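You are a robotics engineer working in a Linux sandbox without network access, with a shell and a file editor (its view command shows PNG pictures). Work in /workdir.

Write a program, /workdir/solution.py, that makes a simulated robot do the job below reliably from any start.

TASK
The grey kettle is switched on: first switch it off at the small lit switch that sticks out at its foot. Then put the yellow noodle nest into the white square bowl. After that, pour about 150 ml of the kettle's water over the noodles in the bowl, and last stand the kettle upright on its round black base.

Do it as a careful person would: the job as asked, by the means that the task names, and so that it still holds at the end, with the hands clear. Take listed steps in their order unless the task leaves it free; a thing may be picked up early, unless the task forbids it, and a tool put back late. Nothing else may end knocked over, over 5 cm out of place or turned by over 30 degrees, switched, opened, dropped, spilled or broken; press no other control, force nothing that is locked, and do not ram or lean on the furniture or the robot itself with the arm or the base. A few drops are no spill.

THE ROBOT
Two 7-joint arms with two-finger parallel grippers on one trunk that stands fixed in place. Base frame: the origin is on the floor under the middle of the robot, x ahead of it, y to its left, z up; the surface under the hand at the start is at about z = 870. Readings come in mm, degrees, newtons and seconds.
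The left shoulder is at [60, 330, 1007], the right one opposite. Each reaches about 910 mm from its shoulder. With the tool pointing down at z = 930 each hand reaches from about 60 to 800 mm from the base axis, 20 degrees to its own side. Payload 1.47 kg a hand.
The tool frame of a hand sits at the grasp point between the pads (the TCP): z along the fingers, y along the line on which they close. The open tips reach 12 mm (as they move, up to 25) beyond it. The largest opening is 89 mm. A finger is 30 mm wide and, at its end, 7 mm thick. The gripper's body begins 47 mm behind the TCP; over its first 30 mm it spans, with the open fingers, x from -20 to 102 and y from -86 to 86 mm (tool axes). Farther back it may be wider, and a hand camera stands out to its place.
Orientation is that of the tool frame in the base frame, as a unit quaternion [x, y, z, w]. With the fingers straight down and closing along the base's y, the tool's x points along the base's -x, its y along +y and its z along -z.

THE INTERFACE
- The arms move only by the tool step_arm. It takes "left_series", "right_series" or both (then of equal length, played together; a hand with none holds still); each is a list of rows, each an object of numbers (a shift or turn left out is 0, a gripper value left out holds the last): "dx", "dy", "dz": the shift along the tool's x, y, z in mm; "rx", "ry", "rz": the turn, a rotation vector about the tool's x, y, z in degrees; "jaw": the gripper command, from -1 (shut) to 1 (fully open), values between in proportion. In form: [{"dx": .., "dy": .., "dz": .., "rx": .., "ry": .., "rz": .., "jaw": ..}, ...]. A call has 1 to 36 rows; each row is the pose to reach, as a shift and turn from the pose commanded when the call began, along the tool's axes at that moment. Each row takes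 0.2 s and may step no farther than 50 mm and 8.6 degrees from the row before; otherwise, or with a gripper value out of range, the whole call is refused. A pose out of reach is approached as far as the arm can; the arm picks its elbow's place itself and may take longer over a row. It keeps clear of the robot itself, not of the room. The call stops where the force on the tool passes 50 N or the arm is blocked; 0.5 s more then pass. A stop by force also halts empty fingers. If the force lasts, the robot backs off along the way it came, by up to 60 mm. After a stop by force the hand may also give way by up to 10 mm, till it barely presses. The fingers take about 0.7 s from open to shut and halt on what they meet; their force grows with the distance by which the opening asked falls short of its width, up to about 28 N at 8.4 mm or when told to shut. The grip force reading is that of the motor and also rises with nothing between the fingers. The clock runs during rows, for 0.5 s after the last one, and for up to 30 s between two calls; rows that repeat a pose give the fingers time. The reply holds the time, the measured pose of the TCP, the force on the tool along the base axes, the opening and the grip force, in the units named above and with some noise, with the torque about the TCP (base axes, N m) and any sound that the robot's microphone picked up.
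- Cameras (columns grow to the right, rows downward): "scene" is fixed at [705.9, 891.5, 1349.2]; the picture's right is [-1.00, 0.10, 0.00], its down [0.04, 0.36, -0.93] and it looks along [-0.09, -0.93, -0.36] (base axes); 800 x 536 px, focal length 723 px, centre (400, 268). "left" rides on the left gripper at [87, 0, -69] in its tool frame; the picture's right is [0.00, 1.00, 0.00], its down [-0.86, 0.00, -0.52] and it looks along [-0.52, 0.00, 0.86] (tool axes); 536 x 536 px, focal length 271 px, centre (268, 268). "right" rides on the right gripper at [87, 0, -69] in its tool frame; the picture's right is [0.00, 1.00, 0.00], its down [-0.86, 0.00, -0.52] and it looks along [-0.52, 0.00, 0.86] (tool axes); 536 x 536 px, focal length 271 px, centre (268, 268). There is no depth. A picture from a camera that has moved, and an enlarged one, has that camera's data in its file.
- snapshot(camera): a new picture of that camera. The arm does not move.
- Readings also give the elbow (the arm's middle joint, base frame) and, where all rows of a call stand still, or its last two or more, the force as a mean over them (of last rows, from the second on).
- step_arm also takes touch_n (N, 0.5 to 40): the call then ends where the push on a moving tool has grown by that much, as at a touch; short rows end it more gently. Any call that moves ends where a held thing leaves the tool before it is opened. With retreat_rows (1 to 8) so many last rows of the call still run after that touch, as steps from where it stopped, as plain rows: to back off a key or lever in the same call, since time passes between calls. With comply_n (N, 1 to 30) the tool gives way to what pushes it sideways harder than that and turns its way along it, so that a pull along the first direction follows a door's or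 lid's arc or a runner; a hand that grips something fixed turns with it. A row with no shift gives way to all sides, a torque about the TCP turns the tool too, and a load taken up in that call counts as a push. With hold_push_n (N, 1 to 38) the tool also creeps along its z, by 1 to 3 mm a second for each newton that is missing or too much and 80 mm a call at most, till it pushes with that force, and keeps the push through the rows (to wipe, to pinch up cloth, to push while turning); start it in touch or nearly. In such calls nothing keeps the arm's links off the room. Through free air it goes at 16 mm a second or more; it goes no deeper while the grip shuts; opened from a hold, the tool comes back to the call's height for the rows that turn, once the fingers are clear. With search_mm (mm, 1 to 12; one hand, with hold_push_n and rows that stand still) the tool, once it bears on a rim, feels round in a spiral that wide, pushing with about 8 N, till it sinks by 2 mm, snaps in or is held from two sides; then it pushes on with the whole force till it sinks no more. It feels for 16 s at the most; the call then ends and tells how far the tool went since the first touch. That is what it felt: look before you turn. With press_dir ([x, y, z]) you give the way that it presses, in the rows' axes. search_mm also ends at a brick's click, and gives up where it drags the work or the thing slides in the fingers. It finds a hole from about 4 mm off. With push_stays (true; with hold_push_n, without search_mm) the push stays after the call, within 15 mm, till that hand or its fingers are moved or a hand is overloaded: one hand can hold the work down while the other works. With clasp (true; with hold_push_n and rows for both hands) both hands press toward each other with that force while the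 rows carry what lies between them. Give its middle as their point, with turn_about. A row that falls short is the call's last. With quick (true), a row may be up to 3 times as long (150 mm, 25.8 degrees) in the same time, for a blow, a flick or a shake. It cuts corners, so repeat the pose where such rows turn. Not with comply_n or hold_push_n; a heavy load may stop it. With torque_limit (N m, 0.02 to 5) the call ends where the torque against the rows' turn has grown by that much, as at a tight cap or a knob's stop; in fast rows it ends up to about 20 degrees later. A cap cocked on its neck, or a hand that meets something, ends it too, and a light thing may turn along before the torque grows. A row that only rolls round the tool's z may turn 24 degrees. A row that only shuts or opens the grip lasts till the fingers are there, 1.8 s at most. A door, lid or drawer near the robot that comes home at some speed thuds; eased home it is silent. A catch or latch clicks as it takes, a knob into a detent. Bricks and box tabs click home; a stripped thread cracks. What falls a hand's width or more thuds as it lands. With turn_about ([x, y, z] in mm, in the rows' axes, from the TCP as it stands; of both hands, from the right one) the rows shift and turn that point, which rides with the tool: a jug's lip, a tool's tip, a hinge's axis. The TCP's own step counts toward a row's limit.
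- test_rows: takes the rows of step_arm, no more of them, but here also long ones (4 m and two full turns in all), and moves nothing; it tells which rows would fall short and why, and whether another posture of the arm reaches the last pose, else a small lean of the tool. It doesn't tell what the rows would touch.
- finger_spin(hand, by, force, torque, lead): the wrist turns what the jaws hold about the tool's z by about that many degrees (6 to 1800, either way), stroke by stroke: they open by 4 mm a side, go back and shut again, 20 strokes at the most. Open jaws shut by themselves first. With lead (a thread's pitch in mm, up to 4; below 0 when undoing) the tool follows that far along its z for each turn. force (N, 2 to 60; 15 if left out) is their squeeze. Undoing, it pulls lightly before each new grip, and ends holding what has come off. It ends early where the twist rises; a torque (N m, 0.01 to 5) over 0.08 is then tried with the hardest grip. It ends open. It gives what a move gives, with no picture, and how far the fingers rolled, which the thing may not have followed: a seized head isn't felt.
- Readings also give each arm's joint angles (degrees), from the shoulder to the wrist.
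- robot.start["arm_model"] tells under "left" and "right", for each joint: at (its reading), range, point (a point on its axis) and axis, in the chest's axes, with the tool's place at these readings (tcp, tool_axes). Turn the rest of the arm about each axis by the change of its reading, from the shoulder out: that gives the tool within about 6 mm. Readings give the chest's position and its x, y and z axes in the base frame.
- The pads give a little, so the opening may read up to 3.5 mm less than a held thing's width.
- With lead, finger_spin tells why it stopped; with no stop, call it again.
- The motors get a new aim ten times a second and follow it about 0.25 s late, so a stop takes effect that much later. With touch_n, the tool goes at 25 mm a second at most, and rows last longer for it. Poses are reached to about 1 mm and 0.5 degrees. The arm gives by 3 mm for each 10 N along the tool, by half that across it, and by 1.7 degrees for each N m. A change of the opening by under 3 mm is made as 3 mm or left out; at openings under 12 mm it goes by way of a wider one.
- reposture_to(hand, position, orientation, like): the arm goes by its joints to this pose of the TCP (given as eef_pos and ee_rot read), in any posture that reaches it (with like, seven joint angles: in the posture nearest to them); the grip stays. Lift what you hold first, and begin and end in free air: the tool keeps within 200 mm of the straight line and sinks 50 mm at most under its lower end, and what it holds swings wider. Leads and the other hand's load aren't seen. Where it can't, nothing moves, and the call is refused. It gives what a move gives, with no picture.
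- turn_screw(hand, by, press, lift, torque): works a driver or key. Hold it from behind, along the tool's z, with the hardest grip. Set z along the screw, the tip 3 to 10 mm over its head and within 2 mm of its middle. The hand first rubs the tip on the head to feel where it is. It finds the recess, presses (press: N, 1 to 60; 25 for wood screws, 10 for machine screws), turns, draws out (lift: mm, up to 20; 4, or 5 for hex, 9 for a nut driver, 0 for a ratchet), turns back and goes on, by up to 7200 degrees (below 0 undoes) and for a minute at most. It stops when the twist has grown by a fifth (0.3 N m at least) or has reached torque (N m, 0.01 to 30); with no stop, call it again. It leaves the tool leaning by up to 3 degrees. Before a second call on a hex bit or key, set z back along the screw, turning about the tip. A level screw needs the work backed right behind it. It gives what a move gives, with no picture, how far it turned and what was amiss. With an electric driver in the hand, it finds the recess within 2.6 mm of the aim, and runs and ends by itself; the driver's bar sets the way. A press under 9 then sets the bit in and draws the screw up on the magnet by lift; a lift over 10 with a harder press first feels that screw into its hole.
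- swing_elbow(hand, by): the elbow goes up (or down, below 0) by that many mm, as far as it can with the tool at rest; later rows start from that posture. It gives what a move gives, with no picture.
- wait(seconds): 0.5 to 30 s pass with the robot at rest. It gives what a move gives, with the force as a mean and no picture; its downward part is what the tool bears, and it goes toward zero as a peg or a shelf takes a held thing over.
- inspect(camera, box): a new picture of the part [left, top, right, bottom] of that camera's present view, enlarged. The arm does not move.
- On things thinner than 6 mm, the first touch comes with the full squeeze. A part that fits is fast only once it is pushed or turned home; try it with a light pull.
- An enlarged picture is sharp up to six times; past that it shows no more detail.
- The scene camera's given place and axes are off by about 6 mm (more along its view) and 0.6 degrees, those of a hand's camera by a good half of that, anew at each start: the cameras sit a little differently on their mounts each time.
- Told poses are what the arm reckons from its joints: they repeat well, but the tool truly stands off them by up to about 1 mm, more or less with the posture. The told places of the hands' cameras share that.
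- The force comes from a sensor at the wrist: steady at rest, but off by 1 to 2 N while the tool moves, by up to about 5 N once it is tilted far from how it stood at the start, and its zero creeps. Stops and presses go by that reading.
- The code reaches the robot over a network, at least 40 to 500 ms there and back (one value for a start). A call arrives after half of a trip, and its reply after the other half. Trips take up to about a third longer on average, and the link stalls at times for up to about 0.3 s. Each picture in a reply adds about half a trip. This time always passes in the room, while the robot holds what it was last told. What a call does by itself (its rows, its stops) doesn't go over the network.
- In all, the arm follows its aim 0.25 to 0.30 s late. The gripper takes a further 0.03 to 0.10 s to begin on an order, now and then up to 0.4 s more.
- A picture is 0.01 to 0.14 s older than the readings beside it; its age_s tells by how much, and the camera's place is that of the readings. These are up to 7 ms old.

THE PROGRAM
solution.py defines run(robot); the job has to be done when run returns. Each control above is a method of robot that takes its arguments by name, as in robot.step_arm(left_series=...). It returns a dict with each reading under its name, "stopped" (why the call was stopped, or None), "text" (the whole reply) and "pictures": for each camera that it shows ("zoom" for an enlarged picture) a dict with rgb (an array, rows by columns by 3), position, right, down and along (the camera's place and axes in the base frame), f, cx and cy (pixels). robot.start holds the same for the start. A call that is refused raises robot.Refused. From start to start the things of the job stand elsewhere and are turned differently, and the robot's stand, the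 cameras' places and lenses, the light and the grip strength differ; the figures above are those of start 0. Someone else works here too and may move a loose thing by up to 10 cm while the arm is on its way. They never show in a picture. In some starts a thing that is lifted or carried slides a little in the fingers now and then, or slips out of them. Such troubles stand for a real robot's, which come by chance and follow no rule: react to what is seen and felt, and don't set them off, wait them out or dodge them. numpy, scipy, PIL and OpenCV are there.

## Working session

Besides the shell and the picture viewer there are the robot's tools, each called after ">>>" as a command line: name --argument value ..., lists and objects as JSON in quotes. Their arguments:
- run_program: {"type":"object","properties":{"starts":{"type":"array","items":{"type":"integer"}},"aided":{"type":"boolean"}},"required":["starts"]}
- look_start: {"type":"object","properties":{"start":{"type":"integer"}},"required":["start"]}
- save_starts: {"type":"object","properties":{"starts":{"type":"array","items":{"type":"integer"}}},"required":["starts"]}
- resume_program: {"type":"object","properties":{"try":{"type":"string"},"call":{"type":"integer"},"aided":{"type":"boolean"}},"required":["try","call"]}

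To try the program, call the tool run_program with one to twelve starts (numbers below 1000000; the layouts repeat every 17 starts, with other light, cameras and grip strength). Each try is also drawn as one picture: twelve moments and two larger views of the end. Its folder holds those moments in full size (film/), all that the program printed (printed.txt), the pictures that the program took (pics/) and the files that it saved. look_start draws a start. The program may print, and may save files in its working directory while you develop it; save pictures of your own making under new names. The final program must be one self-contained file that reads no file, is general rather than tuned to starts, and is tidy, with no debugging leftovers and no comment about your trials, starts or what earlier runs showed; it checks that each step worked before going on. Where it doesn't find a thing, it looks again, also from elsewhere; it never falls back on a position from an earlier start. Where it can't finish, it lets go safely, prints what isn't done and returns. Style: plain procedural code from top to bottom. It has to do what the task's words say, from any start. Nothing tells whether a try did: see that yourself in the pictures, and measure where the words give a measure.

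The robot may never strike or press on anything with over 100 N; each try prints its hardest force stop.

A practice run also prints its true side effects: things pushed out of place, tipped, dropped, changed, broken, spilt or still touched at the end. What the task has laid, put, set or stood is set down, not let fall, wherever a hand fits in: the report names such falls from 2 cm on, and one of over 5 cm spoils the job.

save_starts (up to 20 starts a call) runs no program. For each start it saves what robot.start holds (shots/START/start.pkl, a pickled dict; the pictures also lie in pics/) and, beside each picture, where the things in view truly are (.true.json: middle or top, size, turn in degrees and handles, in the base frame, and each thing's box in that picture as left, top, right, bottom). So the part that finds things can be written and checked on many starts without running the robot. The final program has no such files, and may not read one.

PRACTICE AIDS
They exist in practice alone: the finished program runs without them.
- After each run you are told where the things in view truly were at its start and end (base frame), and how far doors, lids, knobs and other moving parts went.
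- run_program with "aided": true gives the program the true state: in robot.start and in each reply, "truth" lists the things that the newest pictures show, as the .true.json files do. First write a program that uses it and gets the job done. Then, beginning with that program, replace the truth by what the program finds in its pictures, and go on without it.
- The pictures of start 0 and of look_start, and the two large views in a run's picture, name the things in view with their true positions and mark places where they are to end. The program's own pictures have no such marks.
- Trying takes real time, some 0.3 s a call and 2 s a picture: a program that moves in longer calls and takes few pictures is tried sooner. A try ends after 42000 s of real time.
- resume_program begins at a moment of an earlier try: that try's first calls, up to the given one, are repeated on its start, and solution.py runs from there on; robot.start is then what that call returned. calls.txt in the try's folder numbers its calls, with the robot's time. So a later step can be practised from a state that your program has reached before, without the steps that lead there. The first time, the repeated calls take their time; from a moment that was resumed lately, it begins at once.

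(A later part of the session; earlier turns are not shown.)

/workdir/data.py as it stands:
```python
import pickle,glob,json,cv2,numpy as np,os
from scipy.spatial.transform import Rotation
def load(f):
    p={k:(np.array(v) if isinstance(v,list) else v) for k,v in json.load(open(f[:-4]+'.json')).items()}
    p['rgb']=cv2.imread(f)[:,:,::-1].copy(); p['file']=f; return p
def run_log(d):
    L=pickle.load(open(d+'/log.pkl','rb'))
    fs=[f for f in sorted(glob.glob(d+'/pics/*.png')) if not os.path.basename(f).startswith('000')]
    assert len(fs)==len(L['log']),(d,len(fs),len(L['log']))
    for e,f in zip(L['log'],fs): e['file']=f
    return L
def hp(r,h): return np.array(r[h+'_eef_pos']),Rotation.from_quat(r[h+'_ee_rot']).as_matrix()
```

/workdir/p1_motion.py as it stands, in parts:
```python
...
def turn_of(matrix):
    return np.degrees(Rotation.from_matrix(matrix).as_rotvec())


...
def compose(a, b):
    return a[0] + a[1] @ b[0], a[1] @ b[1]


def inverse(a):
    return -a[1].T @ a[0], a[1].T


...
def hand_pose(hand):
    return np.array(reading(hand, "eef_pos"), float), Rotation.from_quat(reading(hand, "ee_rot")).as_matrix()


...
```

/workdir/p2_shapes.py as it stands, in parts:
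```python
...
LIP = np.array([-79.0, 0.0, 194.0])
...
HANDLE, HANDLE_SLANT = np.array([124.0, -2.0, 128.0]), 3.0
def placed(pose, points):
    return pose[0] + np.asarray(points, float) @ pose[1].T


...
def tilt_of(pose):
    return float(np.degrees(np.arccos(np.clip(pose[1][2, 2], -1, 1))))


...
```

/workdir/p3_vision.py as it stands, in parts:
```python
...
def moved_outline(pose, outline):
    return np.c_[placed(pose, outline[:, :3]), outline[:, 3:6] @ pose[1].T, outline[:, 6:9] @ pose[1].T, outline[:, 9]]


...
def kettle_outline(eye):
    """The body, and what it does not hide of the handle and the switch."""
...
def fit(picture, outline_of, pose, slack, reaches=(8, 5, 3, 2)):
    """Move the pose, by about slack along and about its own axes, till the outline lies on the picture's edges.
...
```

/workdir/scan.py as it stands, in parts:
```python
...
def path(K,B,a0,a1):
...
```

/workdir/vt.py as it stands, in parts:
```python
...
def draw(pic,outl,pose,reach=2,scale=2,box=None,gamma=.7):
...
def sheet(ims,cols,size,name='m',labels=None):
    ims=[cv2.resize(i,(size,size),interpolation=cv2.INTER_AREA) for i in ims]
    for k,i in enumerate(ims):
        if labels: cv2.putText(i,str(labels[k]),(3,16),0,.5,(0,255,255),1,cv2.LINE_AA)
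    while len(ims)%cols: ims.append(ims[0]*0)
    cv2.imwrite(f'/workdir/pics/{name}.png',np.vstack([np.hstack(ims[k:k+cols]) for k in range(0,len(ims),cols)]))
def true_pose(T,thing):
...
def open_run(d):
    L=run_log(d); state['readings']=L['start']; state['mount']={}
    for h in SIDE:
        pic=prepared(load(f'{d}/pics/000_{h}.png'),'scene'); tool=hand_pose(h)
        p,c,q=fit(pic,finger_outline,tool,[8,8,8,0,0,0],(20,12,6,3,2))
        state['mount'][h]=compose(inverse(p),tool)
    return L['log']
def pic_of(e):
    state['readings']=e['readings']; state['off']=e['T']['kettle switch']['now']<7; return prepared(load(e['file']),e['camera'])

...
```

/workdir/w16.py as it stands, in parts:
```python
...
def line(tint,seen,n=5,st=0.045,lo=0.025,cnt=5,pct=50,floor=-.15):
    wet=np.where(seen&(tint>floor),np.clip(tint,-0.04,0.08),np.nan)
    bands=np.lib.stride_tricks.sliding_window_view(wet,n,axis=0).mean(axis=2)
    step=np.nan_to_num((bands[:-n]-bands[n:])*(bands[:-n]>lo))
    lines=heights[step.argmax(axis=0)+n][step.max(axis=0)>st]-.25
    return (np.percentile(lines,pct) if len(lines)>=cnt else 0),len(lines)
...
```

```bash
cd /workdir && cat d.sh && cat dev_log.py && cat x_e1.py x_pud.py && ./d.sh 024_start72 220 | tail -70
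```

```text
#!/bin/sh
# d.sh rundir : short view of dev log
grep -v "weigh_kettle\|first_water\|^ *[0-9]* snapshot\|^ *[0-9]* inspect" runs/$1/dev.txt | sed -e 's/ T=\[[^]]*\]//' -e 's/ q=[-0-9,]*//' -e 's/follow<//' | cut -c1-${2:-170}


# ================================================================ DEV: logging
import pickle, sys, time
np.set_printoptions(precision=1, suppress=True, linewidth=200)
T0 = time.time()
DEV = dict(T={}, log=[], n=0, last={}, lines=[])


def dlog(*a):
    DEV["lines"].append(" ".join(str(x) for x in a))


def true_pose(thing):
    T = DEV["T"]
    if thing == "kettle":
        k, s = T["kettle"], T["kettle switch"]
        A = [[31.5, 0, 98], [125.3, 0, 113], [36.5, -63.2, 22]]
        B = [k["centre"], k["handles"][0], s["pivot"]]
        if "kettle lid" in T:
            A += [[60, 0, 195]]; B += [T["kettle lid"]["pivot"]]
        A, B = np.array(A), np.array(B, float)
        R = Rotation.align_vectors(np.r_[B - B.mean(0), [np.array(s["axis"]) * 80]], np.r_[A - A.mean(0), [[69.3, 40, 0]]])[0].as_matrix()
        if k["tilt"] == 0 and k["foot_top_z"][0] < SEAT + 2:
            return at_height(np.array(k["centre"]) - 31.5 * toward(k["yaw"]), SEAT), turn(UP * k["yaw"])
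        return B.mean(0) - R @ A.mean(0) - [1.0, 0.7, 1.7], R
    t = T[{"bowl": "square bowl", "nest": "noodle nest", "base": "kettle base" if "kettle base" in T else "kettle"}[thing]]
    c = np.array(t["centre"]) - (31.5 * toward(t["yaw"]) if t["name"] == "kettle" else 0)
    return at_height(c, TABLE), turn(UP * t["yaw"])


def dev_note(reply):
    for t in reply.get("truth", []):
        if "centre" not in t: continue
        DEV["T"][t["name"]] = t
        key = np.r_[t["centre"], t.get("now", 0), t.get("tilt", 0)]
        old = DEV["last"].get(t["name"])
        held = "held" in state and t["name"].startswith("kettle") and "base" not in t["name"]
        if old is None: DEV["last"][t["name"]] = key
        elif np.abs(key - old).max() > 1.5 and not (held and t["name"] != "kettle lid") and not (held and abs(key[3] - old[3]) < 1.5):
            dlog("      ~", t["name"], key, t.get("yaw", ""))
            DEV["last"][t["name"]] = key


plain_call = call


def call(name, **a):
    who = [f.f_code.co_name for f in (sys._getframe(k) for k in range(1, 5))]
    try:
        r = plain_call(name, **a)
    except state["robot"].Refused as e:
        dlog("REFUSED", name, e); raise
    DEV["n"] += 1
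    if name in ("snapshot", "inspect"):
        dlog(f"{DEV['n']:3d} {name} {a['camera']} {who[1:3]}")
        dev_note(r)
        DEV["log"].append(dict(camera=a["camera"], who=who, T=dict(DEV["T"]), seen=[t["name"] for t in r.get("truth", [])], held=state.get("held"),
                               belief={k: state.get(k) for k in ("kettle", "bowl", "nest", "base")},
                               readings={k: v for k, v in state["readings"].items() if k.startswith(("left_", "right_"))}))
        return r
    h = a.get("hand") or ("left" if "left_series" in a else "right")
    p, R = hand_pose(h)
    notes = [l for l in r["text"].split("\n") if not l.startswith(("left_", "right_", "time_s", "chest", "right joints", "left joints"))]
    extra = ""
    if "held" in state and h == "right" and "kettle" in DEV["T"]:
        for t in r.get("truth", []):
            if "centre" in t: DEV["T"][t["name"]] = t
        d = compose(inverse(kettle_now()), true_pose("kettle"))
        extra = f" slip={d[0]}{turn_of(d[1])}"
    dlog(f"{DEV['n']:3d} {r['time_s']:5.1f} [{time.time() - T0:.0f}] {'<'.join(who[1:])} {h[0]} p={p} F={np.array(r.get(h + '_mean force', r[h + '_contact_force']))} T={np.round(np.array(r[h + '_torque']) * 100).astype(int)} gap={r[h + '_finger_gap']}/{r[h + '_grasp_force']:.0f}"
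          f" q={','.join(str(round(v)) for v in r[h + '_joint angles'])}{extra}", *[n[:110] for n in notes])
    dev_note(r)
    return r


plain_spot = spot


def spot(picture, thing, *a, **k):
    global match
    plain, got = match, []
    match = lambda *b: got.append(plain(*b)) or got[-1]
    try:
        ok = plain_spot(picture, thing, *a, **k)
    finally:
        match = plain
    e = ""
    try:
        t = true_pose(thing)
        d = wrapped(heading_of(state[thing][1][:, 0]) - heading_of(t[1][:, 0]))
        e = np.r_[(state[thing][0] - t[0])[:2], d if thing == "kettle" else (d + 45) % 90 - 45 if thing == "bowl" else 0]
    except KeyError:
        pass
    dlog("      SPOT", thing, ok, state[thing][0][:2].round(), "err", e, " ".join(f"{s:.2f}/{q:.2f}{'*' if apart(p[0], state[thing][0]) < 5 else ''}" for p, s, q in got))
    return ok


plain_check_grip = check_grip


def check_grip():
    before = kettle_now()
    plain_check_grip()
    d = compose(inverse(before), kettle_now())
    e = compose(inverse(true_pose("kettle")), kettle_now()) if "kettle" in DEV["T"] else d
    dlog("      GRIP change", d[0], turn_of(d[1]), "err", e[0], turn_of(e[1]))


plain_run = run


def run(robot):
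    state["robot"] = robot
    dev_note(robot.start)
    t0 = time.process_time()
    try:
        plain_run(robot)
    finally:
        print("cpu", round(time.process_time() - t0, 1))
        open("dev.txt", "w").write("\n".join(DEV["lines"]) + "\n")
        pickle.dump(dict(log=DEV["log"], start={k: v for k, v in robot.start.items() if k != "pictures"}), open("log.pkl", "wb"))


VARIANT = dict(zip((0, 1, 3, 4, 6, 7, 8, 9, 11, 13, 14, 16), [(r, l, a) for a in (15, 32, -5) for l in (15, -5) for r in "SF"]))


def off_rim(points, bowl):
    local = np.abs(placed(inverse(bowl), points)[:, :2]) - (BOWL_HALF - BOWL_CORNER)
    return off_upright(np.abs(np.linalg.norm(np.maximum(local, 0), axis=1) - BOWL_CORNER + 2) - 2, points[:, 2] - RIM)


def pouring_pose(heading, tilt):
    _, low, aim = VARIANT[layout()]
    axes = turn(UP * heading) @ turn([0, -tilt, 0])
    margin = 14 + max(0, 60 - tilt) / 2
    for z in np.arange(RIM + low, RIM + 300):
        pose = at_height(state["bowl"][0] + toward(heading) * aim, z) - axes @ LIP, axes
        hull = placed(pose, kettle_hull())
        if min((off_rim if tilt > 50 else off_bowl)(hull, state["bowl"]), off_base(hull, state["base"]), hull[:, 2].min() - TABLE - 15) > margin:
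            return pose


def note(tag):
    w = water_in_bowl()
    k, n = true_pose("kettle"), DEV["T"]["noodle nest"]
    lip = placed(k, LIP) - true_pose("bowl")[0]
    dlog("WATER", tag, "t", state["readings"]["time_s"], "tilt", round(tilt_of(kettle_now()), 1), round(tilt_of(k), 1), "seen", w if w is None else round(w), "nest", n["centre"][2], n["tilt"],
         "lip", np.array([lip @ toward(state["h"]), lip @ toward(state["h"] + 90), lip[2] - 69]).round(), "F", reading("right", "contact_force")[2])


def tilt_on(heading, tilt):
    rate = VARIANT[layout()][0]
    state["h"] = heading
    dlog("VARIANT", VARIANT[layout()])
    go = lambda tilts: follow("right", [hand_for(pouring_pose(heading, t)) for t in tilts])
    go([56, 58, 60, 62, 64, 66, 67.5, 68.5])
    note("pre")
    if rate == "S":
        for t in (68.5, 71.5, 74.5, 77.5):
            go([t + 1, t + 2, t + 3])
            note("step")
    else:
        go(np.linspace(68.5, 80.5, 11)[1:])
        note("ramp")
    for _ in range(3 if rate == "F" else 2):
        call("wait", seconds=0.5)
        note("hold")
    go([79, 77, 75, 72, 69, 66, 63, 60, 57, 55])
    note("back")


def pour():
    heading = bring_over_bowl()
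    tilt_on(heading, DRY_TILT)
    check_grip()
    note("calm")
    move_kettle(*tilt_path(heading, 0))
    note("calm")


LAYOUT = {0: [602, -63], 1: [613, -20], 2: [606, -128], 3: [460, -82], 4: [545, -51], 5: [590, -140], 6: [585, -93], 7: [555, -163], 8: [510, -173], 9: [521, -77], 10: [644, -59], 11: [503, -62], 12: [622, -159], 13: [586, -6], 14: [539, 48], 15: [519, -151], 16: [528, -36]}


def layout():
    t = [t for t in state["robot"].start["truth"] if t["name"] == "square bowl"][0]
    return min(LAYOUT, key=lambda k: apart(LAYOUT[k], t["centre"]))


def puddles():
    ring = state["bowl"][0] + circle(170, 0)
    close_view("left", ring)
    px = project(camera_data(state["robot"].start["pictures"]["scene"], "scene"), ring)
    call("inspect", camera="scene", box=np.r_[px.min(0) - [0, 30], px.max(0)].astype(int).tolist())


plain_take, plain_return = take_kettle, return_kettle


def take_kettle():
    plain_take()
    watch_for("bowl")
    puddles()


def return_kettle():
    plain_return()
    puddles()
 52  91.9 [146] settle<move_kettle r p=[ 856.7 -126.5 1046.2] F=[ -0.1   0.1 -13.4] gap=25.5/28 slip=[  9.   -2.8 -13.8][-0.8 -3.4  0.5]
 53  93.5 [150] weigh<take_kettle<take_kettle r p=[ 856.7 -126.6 1045.7] F=[ -0.1   0.  -13.2] gap=25.5/28 slip=[  9.5  -2.2 -13.6][-0.6 -3.5  0.3]
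      GRIP change [  5.4  -3.3 -13.1] [-1.2 -4.   0.1] err [-4.  -1.2  0.7] [-0.5 -0.5 -0.2]
      SPOT bowl True [543. -52.] err [-1.8  1.2 -0.5] 0.82/0.98*
      SPOT bowl True [543. -51.] err [-1.8  2.1 -0.4] 0.84/1.00*
 59 103.3 [172] move<move_kettle r p=[ 579.  -268.2 1114.5] F=[  0.1   0.  -13. ] gap=30.4/28 slip=[ 27.7   6.6 -25.3][ -8.6  -8.6 -13.2]
 60 104.3 [175] settle<move_kettle r p=[ 579.1 -268.7 1116.3] F=[  0.2  -0.1 -13.2] gap=30.4/29 slip=[ 27.5   6.5 -25.7][ -8.9  -8.4 -13.6]
      GRIP change [ 17.4  -0.  -14.8] [-0.  -7.3  0. ] err [ -6.5 -10.2  10.8] [ 9.7  1.1 13. ]
      SPOT bowl True [543. -51.] err [-1.7  2.3  0.1] 0.66/0.96*
 63 111.5 [189] move<move_kettle r p=[ 572.9 -232.7 1146.4] F=[ -0.2  -0.1 -13.5] gap=22.8/28 slip=[-17.    1.9   9.4][-15.3   9.5 -14.7]
 64 112.7 [193] settle<move_kettle r p=[ 573.3 -232.4 1145.6] F=[ -0.3   0.  -13.2] gap=22.8/28 slip=[-17.6   1.3   9.9][-15.5   9.7 -14.4]
      GRIP change [-22.9  -0.   27. ] [ 0.  11.4 -0. ] err [-7.6 -7.1 14.8] [14.2  1.7 15.9]
      SPOT bowl True [543. -51.] err [-1.8  2.5 -0.4] 0.84/0.96*
 67 115.7 [201] move<move_kettle r p=[ 572.9 -230.3 1144.3] F=[ -0.2   0.5 -13.5] gap=22.8/28 slip=[  7.7   1.  -15.1][-14.3  -1.3 -15.9]
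 68 116.7 [203] settle<move_kettle r p=[ 573.6 -232.  1145.2] F=[ -0.1   0.1 -13. ] gap=22.8/28 slip=[  8.3   0.6 -15.4][-14.4  -1.6 -15.8]
VARIANT ('F', -5, 15)
 69 119.2 [340] <lambda><tilt_on r p=[ 567.  -196.5 1139.8] F=[  0.   -0.2 -13.4] gap=22.8/28 slip=[  7.4   0.5 -14.8][-14.4  -1.2 -15.8]
WATER pre t 119.2 tilt 67.9 68.1 seen 0 nest 889.0 0 lip [40. 68. 35.] F -13.4
 71 122.1 [735] <lambda><tilt_on r p=[ 560.8 -158.6 1139.9] F=[ -0.6  -0.3 -12.5] gap=22.8/27 slip=[  4.2  -3.  -11.8][-12.4  -0.2 -11.6]
WATER ramp t 122.1 tilt 80.7 79.8 seen 0 nest 889.0 0 lip [32. 54. 14.] F -12.5
 73 123.3 [957] tilt_on<pour<attempt r p=[ 560.2 -157.9 1139.8] F=[ -0.2  -0.1 -12.4] gap=22.8/28 slip=[  4.3  -2.7 -11.7][-12.5  -0.2 -11.5]
WATER hold t 123.3 tilt 80.7 79.8 seen 71 nest 889.0 0 lip [32. 55. 14.] F -12.3
 75 124.6 [1220] tilt_on<pour<attempt r p=[ 560.2 -158.  1140.1] F=[ -0.3  -0.1 -12.2] gap=22.8/28 slip=[  4.1  -2.6 -11.9][-12.4  -0.3 -11.6]
      ~ noodle nest [549. -51. 893.   0.   2.] -34.0
WATER hold t 124.6 tilt 80.7 79.9 seen 57 nest 894.0 1 lip [32. 54. 14.] F -12.1
 77 125.9 [1438] tilt_on<pour<attempt r p=[ 560.2 -158.  1140.1] F=[ -0.3  -0.1 -12. ] gap=22.8/28 slip=[  4.1  -2.5 -11.9][-12.4  -0.2 -11.6]
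      ~ noodle nest [554. -54. 896.   0.   1.] -30.0
WATER hold t 125.9 tilt 80.7 79.8 seen 68 nest 895.0 1 lip [32. 54. 14.] F -11.9
 79 129.1 [1850] <lambda><tilt_on r p=[ 573.  -231.9 1144.2] F=[ -0.9   0.  -12.3] gap=22.8/28 slip=[  4.3  -3.3 -12.6][-12.6  -0.1 -11.5]
      ~ noodle nest [552. -53. 895.   0.   0.] -28.0
WATER back t 129.1 tilt 55.3 55.0 seen 118 nest 896.0 0 lip [34. 52. 69.] F -12.3
      GRIP change [-0. -0. -0.] [0. 0. 0.] err [-4.4 -0.9 11.5] [12.4  0.  11.6]
WATER calm t 129.1 tilt 55.3 55.3 seen 107 nest 896.0 0 lip [34. 53. 68.] F -12.3
 83 137.7 [1879] move<move_kettle r p=[ 580.1 -268.8 1115.9] F=[  0.    0.1 -12.2] gap=23.2/28 slip=[  9.8  12.3 -15.9][ -9.6  -1.  -15.8]
      ~ noodle nest [544. -56. 896.   0.   0.] -28.0
 84 138.7 [1883] settle<move_kettle r p=[ 579.3 -268.8 1116.3] F=[ -0.1  -0.2 -12.3] gap=23.2/28 slip=[ 10.3  13.3 -16. ][ -9.5  -1.1 -15.8]
WATER calm t 138.7 tilt 0.1 9.7 seen None nest 896.0 0 lip [ 26.  64. 217.] F -12.3
      SPOT base True [861.   0.] err [0.7 2.5 0. ] 1.00/0.94*
 87 146.5 [1904] move<move_kettle r p=[ 842.3 -134.9 1094.2] F=[  0.2   0.  -12.1] gap=23.2/28 slip=[ 12.8  15.7 -18.3][-10.   -1.9 -17.8]
 88 147.5 [1908] settle<move_kettle r p=[ 842.7 -132.3 1092. ] F=[  0.    0.  -12.2] gap=23.2/28 slip=[ 13.   14.6 -18.2][-10.2  -1.8 -17.7]
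      GRIP change [ 1.3 -0.  -1.3] [-0.  -0.6  0. ] err [ -5.8 -20.1  14. ] [10.3  1.3 17.7]
      SPOT base True [861.   1.] err [0.7 2.5 0. ] 0.62/0.89*
 91 150.6 [1917] move<move_kettle r p=[ 857.9 -126.9 1049.4] F=[ -0.9   0.4 -10.1] gap=23.2/28 slip=[  9.7   6.  -16.2][-11.9  -1.3 -15.3]
 92 151.6 [1919] settle<move_kettle r p=[ 859.2 -126.6 1048.6] F=[-1.4 -0.6 -8.4] gap=23.2/28 slip=[  8.8   3.4 -15.5][-12.5  -1.1 -14.6]
      GRIP change [-0.  0. -0.] [ 0.  0. -0.] err [-7.  -8.7 14.3] [12.5  1.1 14.6]
      SPOT base True [860.   1.] err [0.4 2.6 0. ] 0.53/0.95*
 95 153.5 [1926] move<move_kettle r p=[ 857.8 -126.  1043.7] F=[-3.5 -2.3  0.5] gap=22.8/28 slip=[  7.7   3.3 -14.4][-12.6  -0.6 -14.6]
 96 154.7 [1929] settle<move_kettle r p=[ 858.4 -127.1 1035.9] F=[-3.4 -2.1  2.7] gap=22.8/28 slip=[  3.8   3.  -10.2][-7.7  1.1 -8.6]
      GRIP change [-1.9  1.8 -8.3] [-7.5  1.  -8.8] err [-5.5 -2.3  1.5] [ 0.1 -0.1 -0.3]
      SPOT base True [860.   0.] err [0.  2.3 0. ] 0.50/0.92*
 99 157.0 [1938] move<move_kettle r p=[ 857.5 -126.  1030.2] F=[ 0.  -1.6 -2.6] gap=22.8/28 slip=[ 4.   8.1 -1.2][ 1.3  0.1 -0.3]
100 158.4 [1941] settle<move_kettle r p=[ 856.4 -126.4 1037.4] F=[  0.1   0.2 -11.1] gap=23.2/28 slip=[ 5.7  7.1 -1.9][ 1.3 -0.1 -0.4]
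      GRIP change [0.7 5.1 0.4] [ 1.2 -0.6 -0.4] err [-5.2 -2.   2. ] [-0.1 -0.4  0.1]
      SPOT base True [860.   0.] err [0.1 2.4 0. ] 0.51/0.84*
103 160.1 [1947] move<move_kettle r p=[ 856.5 -126.7 1041.1] F=[ -0.1   0.1 -12.2] gap=23.2/28 slip=[  8.4 -21.4  -3.4][-4.2 -0.5  5.9]
104 161.9 [1952] settle<move_kettle r p=[ 855.5 -127.2 1039.9] F=[ -0.1  -0.2 -12. ] gap=23.2/28 slip=[  8.5 -20.9  -3.5][-4.2 -0.5  5.8]
      GRIP change [  2.5 -22.3  -2.5] [-4.4 -0.2  5.5] err [-6.2 -0.4  1.4] [-0.1  0.4 -0.3]
      SPOT base True [860.   0.] err [0.5 2.5 0. ] 0.44/0.97*
107 163.7 [1959] move<move_kettle r p=[ 855.2 -126.9 1042.7] F=[  0.1  -0.1 -12.4] gap=23.2/28 slip=[ 7.  -7.5 -1.4][-1.5 -0.6  2.4]
108 164.8 [1962] settle<move_kettle r p=[ 854.8 -126.3 1043.1] F=[ -0.1  -0.1 -12.2] gap=23.2/27 slip=[ 6.6 -7.4 -1.3][-1.3 -0.5  2.3]
109 168.2 [1970] feel<release_kettle r p=[ 855.2 -125.  1028.4] F=[-0.5 -0.2 -6.6] gap=22.8/28 slip=[ 5.5 -5.1 -0.4][-0.8  0.   1.7] stopped in row 13 (right hand): the force on the tool changed by as much as was asked; 
110 171.1 [1975] set_gap<leave_handle r p=[ 855.2 -126.1 1025. ] F=[ 0.  -0.2 -1.1] gap=45.5/0
      ~ kettle switch [763. -63. 908.   0.   0.] 
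      ~ kettle [858. -33. 984.   0.   0.] -87.0
      ~ kettle lid [ 857.   -5. 1085.   -0.    0.] 
111 174.5 [1980] move<leave_handle r p=[ 705.5 -128.  1075. ] F=[ 0.2  0.  -0.5] gap=45.5/0
      SPOT kettle True [855.   4.] err [-1.   5.1 -0.1] 1.00/0.75*
115 176.2 [1986] move<park r p=[ 688.3 -133.5 1110. ] F=[ 0.5 -0.3 -0.7] gap=45.5/0
116 178.7 [1990] swing<park<clear_hand r p=[ 339.8 -520.  1169.9] F=[ 0.1 -0.1 -0.7] gap=45.5/0
117 181.9 [1995] swing<park<clear_hand l p=[ 339.5  520.4 1169.5] F=[1.3 1.5 0.2] gap=81.7/0
```

```bash
cd /workdir && cat w11.py && ls runs | tail -30 && ls runs/024_start72 runs/024_start72/pics
```

```text
exec(open('vt.py').read())
def about_handle(eye): return moved_outline((-HANDLE, np.eye(3)), kettle_outline(eye + HANDLE))
H=(HANDLE,np.eye(3))
def run(L,slack,first_slack):
    C=[e for e in L if 'check_grip' in e['who']]
    grip=compose(C[0]['held'],H); slip=np.zeros(6); out=[]
    for n,e in enumerate(C):
        pic=pic_of(e); hand=hand_pose('right'); gap=e['readings']['right_finger_gap']
        slip[0]=0; slip[4]=0.5-1.5*(gap-22.8)
        guess=compose(hand,compose(grip,(slip[:3],turn(slip[3:]))))
        tries=[(np.zeros(3),turn(s)) for s in ([0,0,0],[-6,0,0],[0,0,6],[0,0,-6])]+[(-UP*12,np.eye(3))]
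        found=[fit(pic,about_handle,compose(guess,t),slack if n else first_slack,(24,14,8,4,3)) for t in tries]
        k=int(np.argmax([f[2]+0.04*(i==0) for i,f in enumerate(found)]))
        pose,_,q=found[k]
        if q<0.4: pose=guess
        d=compose(inverse(compose(hand,grip)),pose); slip=np.r_[d[0],turn_of(d[1])]
        K=compose(pose,inverse(H)); t=true_pose(e['T'],'kettle')
        out.append(np.r_[tilt_of(t),q,placed(K,LIP)-placed(t,LIP),K[0]-t[0],turn_of(t[1].T@K[1]),k])
    return np.array(out)
if __name__=='__main__':
  logs={s:(open_run(f'runs/022_start{s}'),dict(state['mount'])) for s in (17,18,21,22,23,24,27,31,32,33,46)}
  for slack in ([3,4,8,4,2,4],[2,3,6,4,0,3],[1,2,4,3,0,2],[2,2,3,3,0.5,2],[0,0,4,3,0,2]):
    R=[]
    for s,(L,m) in logs.items():
        state['mount']=m
        if not any('check_grip' in e['who'] for e in L): continue
        R.append(run(L,slack,slack))
    R=np.vstack(R); T=R[R[:,0]>40]; U=R[R[:,0]<40]
    print(slack,'tilted lip rms',np.sqrt((T[:,2:5]**2).mean(0)),'max',np.abs(T[:,2:5]).max(0),'rot',np.abs(T[:,8:11]).max(0),'q',T[:,1].min().round(2),'| upright foot rms',np.sqrt((U[:,5:8]**2).mean(0)),'max',np.abs(U[:,5:8]).max(0),'rot',np.abs(U[:,8:11]).max(0),'q',U[:,1].min().round(2),flush=True)
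022_start24
022_start27
022_start31
022_start32
022_start33
022_start46
023_start34
023_start35
023_start36
023_start39
023_start41
023_start44
023_start47
023_start48
023_start49
023_start50
023_start55
023_start59
024_start51
024_start52
024_start54
024_start57
024_start58
024_start60
024_start62
024_start64
024_start65
024_start67
024_start72
024_start76
runs/024_start72:
calls.txt
dev.txt
film
film.png
log.pkl
pics
printed.txt
solution.py

runs/024_start72/pics:
000_left.json
000_left.png
000_right.json
000_right.png
000_scene.json
000_scene.png
003_right.json
003_right.png
005_right.json
005_right.png
008_right.json
008_right.png
017_right.json
017_right.png
024_left.json
024_left.png
026_left.json
026_left.png
028_left.json
028_left.png
036_left.json
036_left.png
039_left.json
039_left.png
046_left.json
046_left.png
047_left.json
047_left.png
053_right.json
053_right.png
058_right.json
058_right.png
060_right.json
060_right.png
069_zoom.json
069_zoom.png
070_left.json
070_left.png
071_zoom.json
071_zoom.png
072_zoom.json
072_zoom.png
073_left.json
073_left.png
077_zoom.json
077_zoom.png
078_left.json
078_left.png
082_zoom.json
082_zoom.png
083_left.json
083_left.png
088_zoom.json
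088_zoom.png
090_zoom.json
090_zoom.png
092_zoom.json
092_zoom.png
094_zoom.json
094_zoom.png
097_zoom.json
097_zoom.png
099_zoom.json
099_zoom.png
100_zoom.json
100_zoom.png
101_zoom.json
101_zoom.png
105_zoom.json
105_zoom.png
106_left.json
106_left.png
110_zoom.json
110_zoom.png
111_left.json
111_left.png
114_zoom.json
114_zoom.png
115_left.json
115_left.png
119_zoom.json
119_zoom.png
120_left.json
120_left.png
123_zoom.json
123_zoom.png
124_left.json
124_left.png
127_zoom.json
127_zoom.png
128_left.json
128_left.png
136_left.json
136_left.png
137_zoom.json
137_zoom.png
138_zoom.json
138_zoom.png
```

```bash
cd /workdir && cat vt.py && cat mont.py && cat w19.py && python3 -c "
from PIL import Image
ims=[Image.open(f'runs/024_start72/pics/{n}_zoom.png').convert('RGB') for n in ('069','077','082','099')]
print([i.size for i in ims])
W=Image.new('RGB',(4*450,450))
for k,i in enumerate(ims):
    i.thumbnail((450,450)); W.paste(i,(450*k,0))
W.save('/tmp/a.png')"
```

```text
import sys,os,glob,pickle,json
exec(open('/workdir/p1_motion.py').read()); exec(open('/workdir/p2_shapes.py').read()); exec(open('/workdir/'+os.environ.get('V','p3_vision.py')).read())
from data import load,run_log,hp
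np.set_printoptions(precision=1,suppress=True,linewidth=200)
state['mount']={}
def start(n):
    st=pickle.load(open(f'/workdir/shots/{n}/start.pkl','rb')); state['readings']=st; state['mount']={}; return st
def draw(pic,outl,pose,reach=2,scale=2,box=None,gamma=.7):
    im=(255*(pic['rgb'][:,:,::-1]/255.)**gamma).astype(np.uint8); im[pic['open']<.5]//=2
    im=cv2.resize(im,None,fx=scale,fy=scale,interpolation=cv2.INTER_CUBIC)
    P,T,N,F=edges_near(pic,outline_at(pic,outl,pose),reach); px=project(pic,P)
    for p,t,f in zip(px,T,F):
        ok=f and np.linalg.norm(p-t)<1.2
        cv2.circle(im,tuple(int(v) for v in (p+.5)*scale*16),20,(0,255,0) if ok else (0,0,255),-1,cv2.LINE_AA,4)
    if box=='auto' and len(px):
        c=(px.min(0)+px.max(0))/2*scale; r=np.ptp(px,axis=0).max()*scale*.62+10
        im=cv2.getRectSubPix(im,(int(2*r),int(2*r)),tuple(map(float,c)))
    return im
def sheet(ims,cols,size,name='m',labels=None):
    ims=[cv2.resize(i,(size,size),interpolation=cv2.INTER_AREA) for i in ims]
    for k,i in enumerate(ims):
        if labels: cv2.putText(i,str(labels[k]),(3,16),0,.5,(0,255,255),1,cv2.LINE_AA)
    while len(ims)%cols: ims.append(ims[0]*0)
    cv2.imwrite(f'/workdir/pics/{name}.png',np.vstack([np.hstack(ims[k:k+cols]) for k in range(0,len(ims),cols)]))
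def true_pose(T,thing):
    if thing == "kettle":
        k, s = T["kettle"], T["kettle switch"]
        A = [[31.5, 0, 98], [125.3, 0, 113], [36.5, -63.2, 22]]
        B = [k["centre"], k["handles"][0], s["pivot"]]
        if "kettle lid" in T:
            A += [[60, 0, 195]]; B += [T["kettle lid"]["pivot"]]
        A, B = np.array(A), np.array(B, float)
        R = Rotation.align_vectors(np.r_[B - B.mean(0), [np.array(s["axis"]) * 80]], np.r_[A - A.mean(0), [[69.3, 40, 0]]])[0].as_matrix()
        if k["tilt"] == 0 and k["foot_top_z"][0] < SEAT + 2:
            return at_height(np.array(k["centre"]) - 31.5 * toward(k["yaw"]), SEAT), turn(UP * k["yaw"])
        return B.mean(0) - R @ A.mean(0) - [1.0, 0.7, 1.7], R
    t = T[{"bowl": "square bowl", "nest": "noodle nest", "base": "kettle base" if "kettle base" in T else "kettle"}[thing]]
    c = np.array(t["centre"]) - (31.5 * toward(t["yaw"]) if t["name"] == "kettle" else 0)
    return at_height(c, TABLE), turn(UP * t["yaw"])
def open_run(d):
    L=run_log(d); state['readings']=L['start']; state['mount']={}
    for h in SIDE:
        pic=prepared(load(f'{d}/pics/000_{h}.png'),'scene'); tool=hand_pose(h)
        p,c,q=fit(pic,finger_outline,tool,[8,8,8,0,0,0],(20,12,6,3,2))
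        state['mount'][h]=compose(inverse(p),tool)
    return L['log']
def pic_of(e):
    state['readings']=e['readings']; state['off']=e['T']['kettle switch']['now']<7; return prepared(load(e['file']),e['camera'])

def calibrated_start(n):
    st=start(n)
    for h in SIDE:
        tool=hand_pose(h); p,c,q=fit(prepared(st['pictures'][h],'scene'),finger_outline,tool,[8,8,8,0,0,0],(20,12,6,3,2)); state['mount'][h]=compose(inverse(p),tool)
    return st

OUT=dict(kettle=kettle_outline,bowl=bowl_outline,nest=nest_outline,base=base_outline)
def err(th,p,t):
    a=wrapped(heading_of(p[1][:,0])-heading_of(t[1][:,0]))
    return np.r_[(p[0]-t[0])[:2],a if th=='kettle' else (a+45)%90-45 if th=='bowl' else 0]
def wrapped(a): return (a+180)%360-180
import sys,glob
from PIL import Image
out=sys.argv[1]; cols=int(sys.argv[2]); sc=float(sys.argv[3]); fs=sys.argv[4:]
ims=[Image.open(f).convert('RGB') for f in fs]
ims=[i.resize((int(i.width*sc),int(i.height*sc)),Image.LANCZOS) for i in ims]
w=max(i.width for i in ims);h=max(i.height for i in ims)
m=Image.new('RGB',(w*cols,h*((len(ims)+cols-1)//cols)))
for k,i in enumerate(ims): m.paste(i,((k%cols)*w,(k//cols)*h))
m.save(out)
exec(open('vt.py').read())
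ims=[];lab=[]
for d in sys.argv[1:]:
    L=open_run('runs/'+d)
    E=[e for e in L if 'take_kettle' in e['who'] and e['camera']=='right'][-3:]
    for e in E:
        pic=pic_of(e); t=true_pose(e['T'],'kettle')
        pose,seen,q=match(pic,'kettle',e['belief']['kettle'])
        ims.append(draw(pic,kettle_outline,pose,box='auto',scale=3,gamma=.5)); lab.append(f"{os.path.basename(e['file'])} {seen:.2f}/{q:.2f} {err('kettle',pose,t)}")
sheet(ims,3,620,'m',lab)
[(536, 536), (536, 536), (536, 536), (536, 536)]
```

View /tmp/a.png

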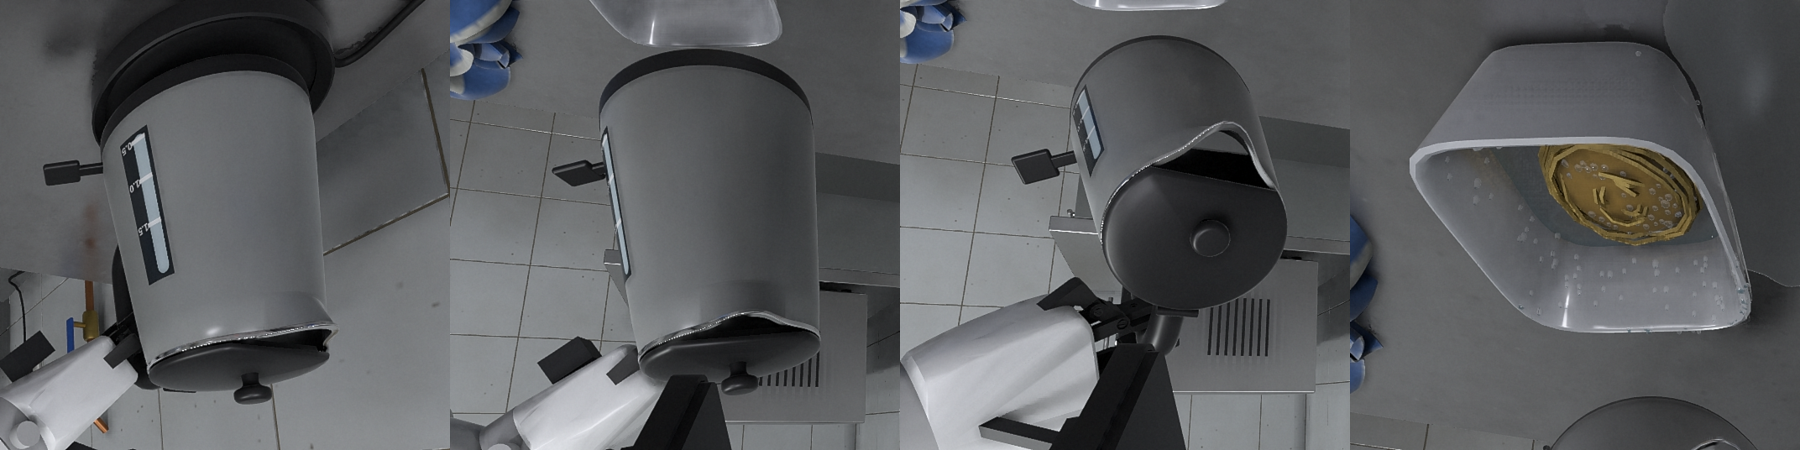

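```bash
cd /workdir && cat > w24.py <<'EOF'
exec(open('vt.py').read())
import time
def about_handle(eye): return moved_outline((-HANDLE, np.eye(3)), kettle_outline(eye + HANDLE))
H=(HANDLE,np.eye(3))
out=[]
for d in sorted(glob.glob('runs/02[234]_start*')):
    try: L=open_run(d)
    except Exception as x: print(d,x); continue
    C=[e for e in L if 'check_grip' in e['who']]
    if not C: continue
    first=C[0]['held']; line=[]
    for e in C:
        pic=pic_of(e); t=true_pose(e['T'],'kettle'); th=compose(t,H)
        p,s,q=fit(pic,about_handle,th,[3,3,6,4,1,3],(24,14,8,4,3))
        sl=compose(inverse(compose(compose(hand_pose('right'),first),H)),th)
        K=compose(p,inverse(H))
        out.append(np.r_[tilt_of(t),s,q,placed(K,LIP)-placed(t,LIP),sl[0],turn_of(sl[1]),e['readings']['right_finger_gap']])
        line.append(f"{tilt_of(t):.0f}:{q:.2f}")
    R=np.array(out[-len(C):]); k=np.abs(R[:,9:12]).max(1).argmax()
    print(os.path.basename(d),' '.join(line),'maxslip',R[k,6:13],flush=True)
np.save('w24.npy',np.array(out))
EOF
time python3 w24.py
```

```text
022_start17 1:0.66 3:0.71 51:0.55 50:0.61 2:0.61 0:0.64 0:0.68 maxslip [-0.8  2.  -1.1 -0.  -3.1  1.3 25.3]
022_start18 1:0.69 3:0.80 51:0.65 54:0.54 0:0.66 1:0.70 1:0.68 maxslip [ 1.   2.7 -2.2 -0.2 -3.5  2.8 26. ]
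022_start21 1:0.70 1:0.83 54:0.63 54:0.41 1:0.66 0:0.69 1:0.73 maxslip [  5.4   2.7 -15.   -5.8   0.2   2.3  23.2]
022_start22 0:0.64 1:0.80 54:0.66 53:0.33 3:0.69 1:0.65 0:0.62 maxslip [ 1.4  0.6 -5.   1.   0.  -1.3 23.1]
022_start23 1:0.62 0:0.76 52:0.60 57:0.49 3:0.72 0:0.65 1:0.65 maxslip [-0.8  1.1 -1.6 -0.4  0.6  1.5 22.8]
022_start24 0:0.63 0:0.76 54:0.60 52:0.53 1:0.62 1:0.65 1:0.66 maxslip [ 1.8 -1.1 -0.8  0.4 -1.   0.5 23.7]
022_start27 0:0.69 1:0.76 55:0.65 59:0.49 2:0.69 1:0.72 1:0.70 maxslip [ 1.4 -0.9 -4.1 -1.5 -0.4  2.1 23.1]
022_start31 1:0.67 1:0.86 54:0.61 53:0.57 2:0.64 1:0.63 1:0.70 maxslip [ 0.   1.2 -2.1 -0.1 -0.   2.  23.3]
022_start32 0:0.60 1:0.71 52:0.56 55:0.49 2:0.64 1:0.56 0:0.56 maxslip [ 2.  -0.7 -1.5  0.2 -1.1  0.5 23.8]
022_start33 1:0.62 1:0.74 54:0.63 53:0.64 2:0.66 1:0.66 0:0.64 maxslip [ 3.2 -1.3 -7.5  0.6 -0.1 -1.3 23.1]
022_start46 1:0.59 0:0.65 54:0.56 52:0.43 2:0.67 0:0.63 1:0.63 1:0.63 maxslip [  3.   -0.4 -14.   -5.5  -0.1   1.5  23.2]
023_start34 5:0.62 4:0.66 46:0.75 54:0.58 5:0.67 1:0.70 1:0.69 maxslip [ 2.9 -1.5 -7.2 -2.5 -9.5  1.7 28.8]
023_start35 5:0.63 2:0.76 47:0.72 55:0.46 7:0.68 1:0.69 1:0.66 maxslip [ 2.8  1.4 -5.9 -2.8 -8.5  5.  28.3]
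023_start36 1:0.69 1:0.82 53:0.51 55:0.50 1:0.65 1:0.68 1:0.70 maxslip [ 1.4 -0.1 -2.   2.1 -0.5 -1.7 23.8]
023_start39 1:0.65 3:0.74 51:0.55 54:0.47 3:0.63 1:0.70 1:0.67 maxslip [  2.9  -1.2 -10.7  -3.1  -3.    4.5  25.2]
023_start41 1:0.72 1:0.68 53:0.40 55:0.53 1:0.68 0:0.71 1:0.72 maxslip [ 0.3 -2.6 -1.   0.4 -1.1  1.4 23.6]
023_start44 1:0.69 0:0.74 53:0.67 55:0.49 2:0.58 1:0.65 0:0.62 maxslip [ 1.1 -3.4 -1.7 -0.1 -1.   1.8 23.6]
023_start47 2:0.66 3:0.82 50:0.68 55:0.54 0:0.67 1:0.65 0:0.68 maxslip [  2.8   0.4 -13.1  -7.4   0.1   5.6  23. ]
023_start48 1:0.68 2:0.75 51:0.58 55:0.45 1:0.79 0:0.68 2:0.68 maxslip [  1.7   2.7 -17.3  -8.6  -0.1   2.4  23.8]
023_start49 2:0.56 3:0.77 48:0.63 55:0.54 7:0.65 2:0.65 0:0.61 0:0.61 1:0.63 maxslip [  4.6   3.7 -13.4  -8.2  -6.7   4.5  27.5]
023_start50 0:0.65 1:0.83 52:0.55 55:0.61 1:0.66 1:0.70 1:0.69 maxslip [-0.2 -0.2 -1.7 -0.4 -1.7  1.4 24.6]
023_start55 3:0.62 2:0.64 49:0.67 55:0.47 4:0.62 1:0.66 0:0.64 maxslip [ 0.5 -7.8 -3.9 -0.1 -5.8 -2.7 26.7]
023_start59 1:0.56 4:0.77 50:0.57 55:0.49 5:0.63 1:0.61 1:0.58 maxslip [ 1.3  0.7 -5.  -2.3 -6.4  3.3 27.1]
024_start51 6:0.65 3:0.78 45:0.72 54:0.27 3:0.58 1:0.67 1:0.66 1:0.68 maxslip [ 2.9 -5.1 -2.7 -1.4 -9.7  1.9 28.8]
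024_start52 6:0.60 4:0.74 46:0.57 54:0.57 1:0.64 0:0.64 0:0.66 maxslip [ 2.6 -4.3 -3.3 -0.9 -9.6  1.6 28.7]
024_start54 1:0.68 2:0.84 52:0.49 55:0.40 1:0.67 0:0.72 1:0.72 maxslip [  2.   -1.7 -11.1  -4.    0.2   2.3  23.2]
024_start57 0:0.66 1:0.79 53:0.72 54:0.46 1:0.69 0:0.65 0:0.68 maxslip [ 0.2  1.2 -4.4 -0.4  0.4  1.7 22.8]
024_start58 0:0.71 1:0.80 54:0.51 55:0.57 1:0.62 0:0.72 0:0.70 maxslip [ 2.8  0.6 -1.8  0.3 -1.1 -0.5 23.5]
024_start60 2:0.67 3:0.71 0:0.69 0:0.65 maxslip [ 2.6  2.  -1.7 -1.5 -6.3  2.8 27.3]
024_start62 3:0.66 4:0.80 48:0.54 54:0.43 1:0.68 0:0.69 0:0.65 maxslip [ 0.5 -0.9 -2.7 -1.7 -6.8  1.4 27.3]
024_start64 6:0.63 1:0.86 48:0.70 54:0.40 0:0.74 0:0.63 0:0.72 maxslip [ 3.8 -0.8 -9.  -3.4 -6.8  1.4 27.6]
024_start65 1:0.67 1:0.65 53:0.56 55:0.60 1:0.64 1:0.70 1:0.70 maxslip [ 0.6  0.6 -1.4  0.  -1.1  1.6 24.1]
024_start67 1:0.69 0:0.77 53:0.52 55:0.19 3:0.68 1:0.70 1:0.71 1:0.71 maxslip [  2.8  -0.8 -12.6  -5.    0.2   2.1  23.3]
024_start72 2:0.70 12:0.66 45:0.58 55:0.50 10:0.62 13:0.61 7:0.65 2:0.66 5:0.67 maxslip [  2.1  -0.3 -17.3 -11.4  -2.  -17.7  23.2]
024_start76 2:0.60 3:0.76 49:0.69 55:0.54 1:0.61 1:0.64 1:0.62 maxslip [ 1.3  1.3 -1.9 -0.7 -5.8  0.7 26.7]
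real	0m10.450s
user	0m9.623s
sys	0m0.832s
```

```bash
cd /workdir && cat > w25.py <<'EOF'
exec(open('vt.py').read())
def about_handle(eye): return moved_outline((-HANDLE, np.eye(3)), kettle_outline(eye + HANDLE))
H=(HANDLE,np.eye(3))
ims=[];lab=[]
for a in sys.argv[1:]:
    d,k=a.split(':'); L=open_run('runs/'+d)
    e=[e for e in L if 'check_grip' in e['who']][int(k)]
    pic=pic_of(e); t=true_pose(e['T'],'kettle'); th=compose(t,H)
    p,s,q=fit(pic,about_handle,th,[3,3,6,4,1,3],(24,14,8,4,3))
    ims.append(draw(pic,about_handle,p,reach=3,scale=2,gamma=.6)); lab.append(f"{a} {q:.2f} {placed(compose(p,inverse(H)),LIP)-placed(t,LIP)}")
sheet(ims,3,620,'m',lab)
EOF
python3 w25.py 024_start67:3 024_start51:3 023_start41:2 024_start54:2 024_start72:2 024_start72:1
```

```text
(no output)
```

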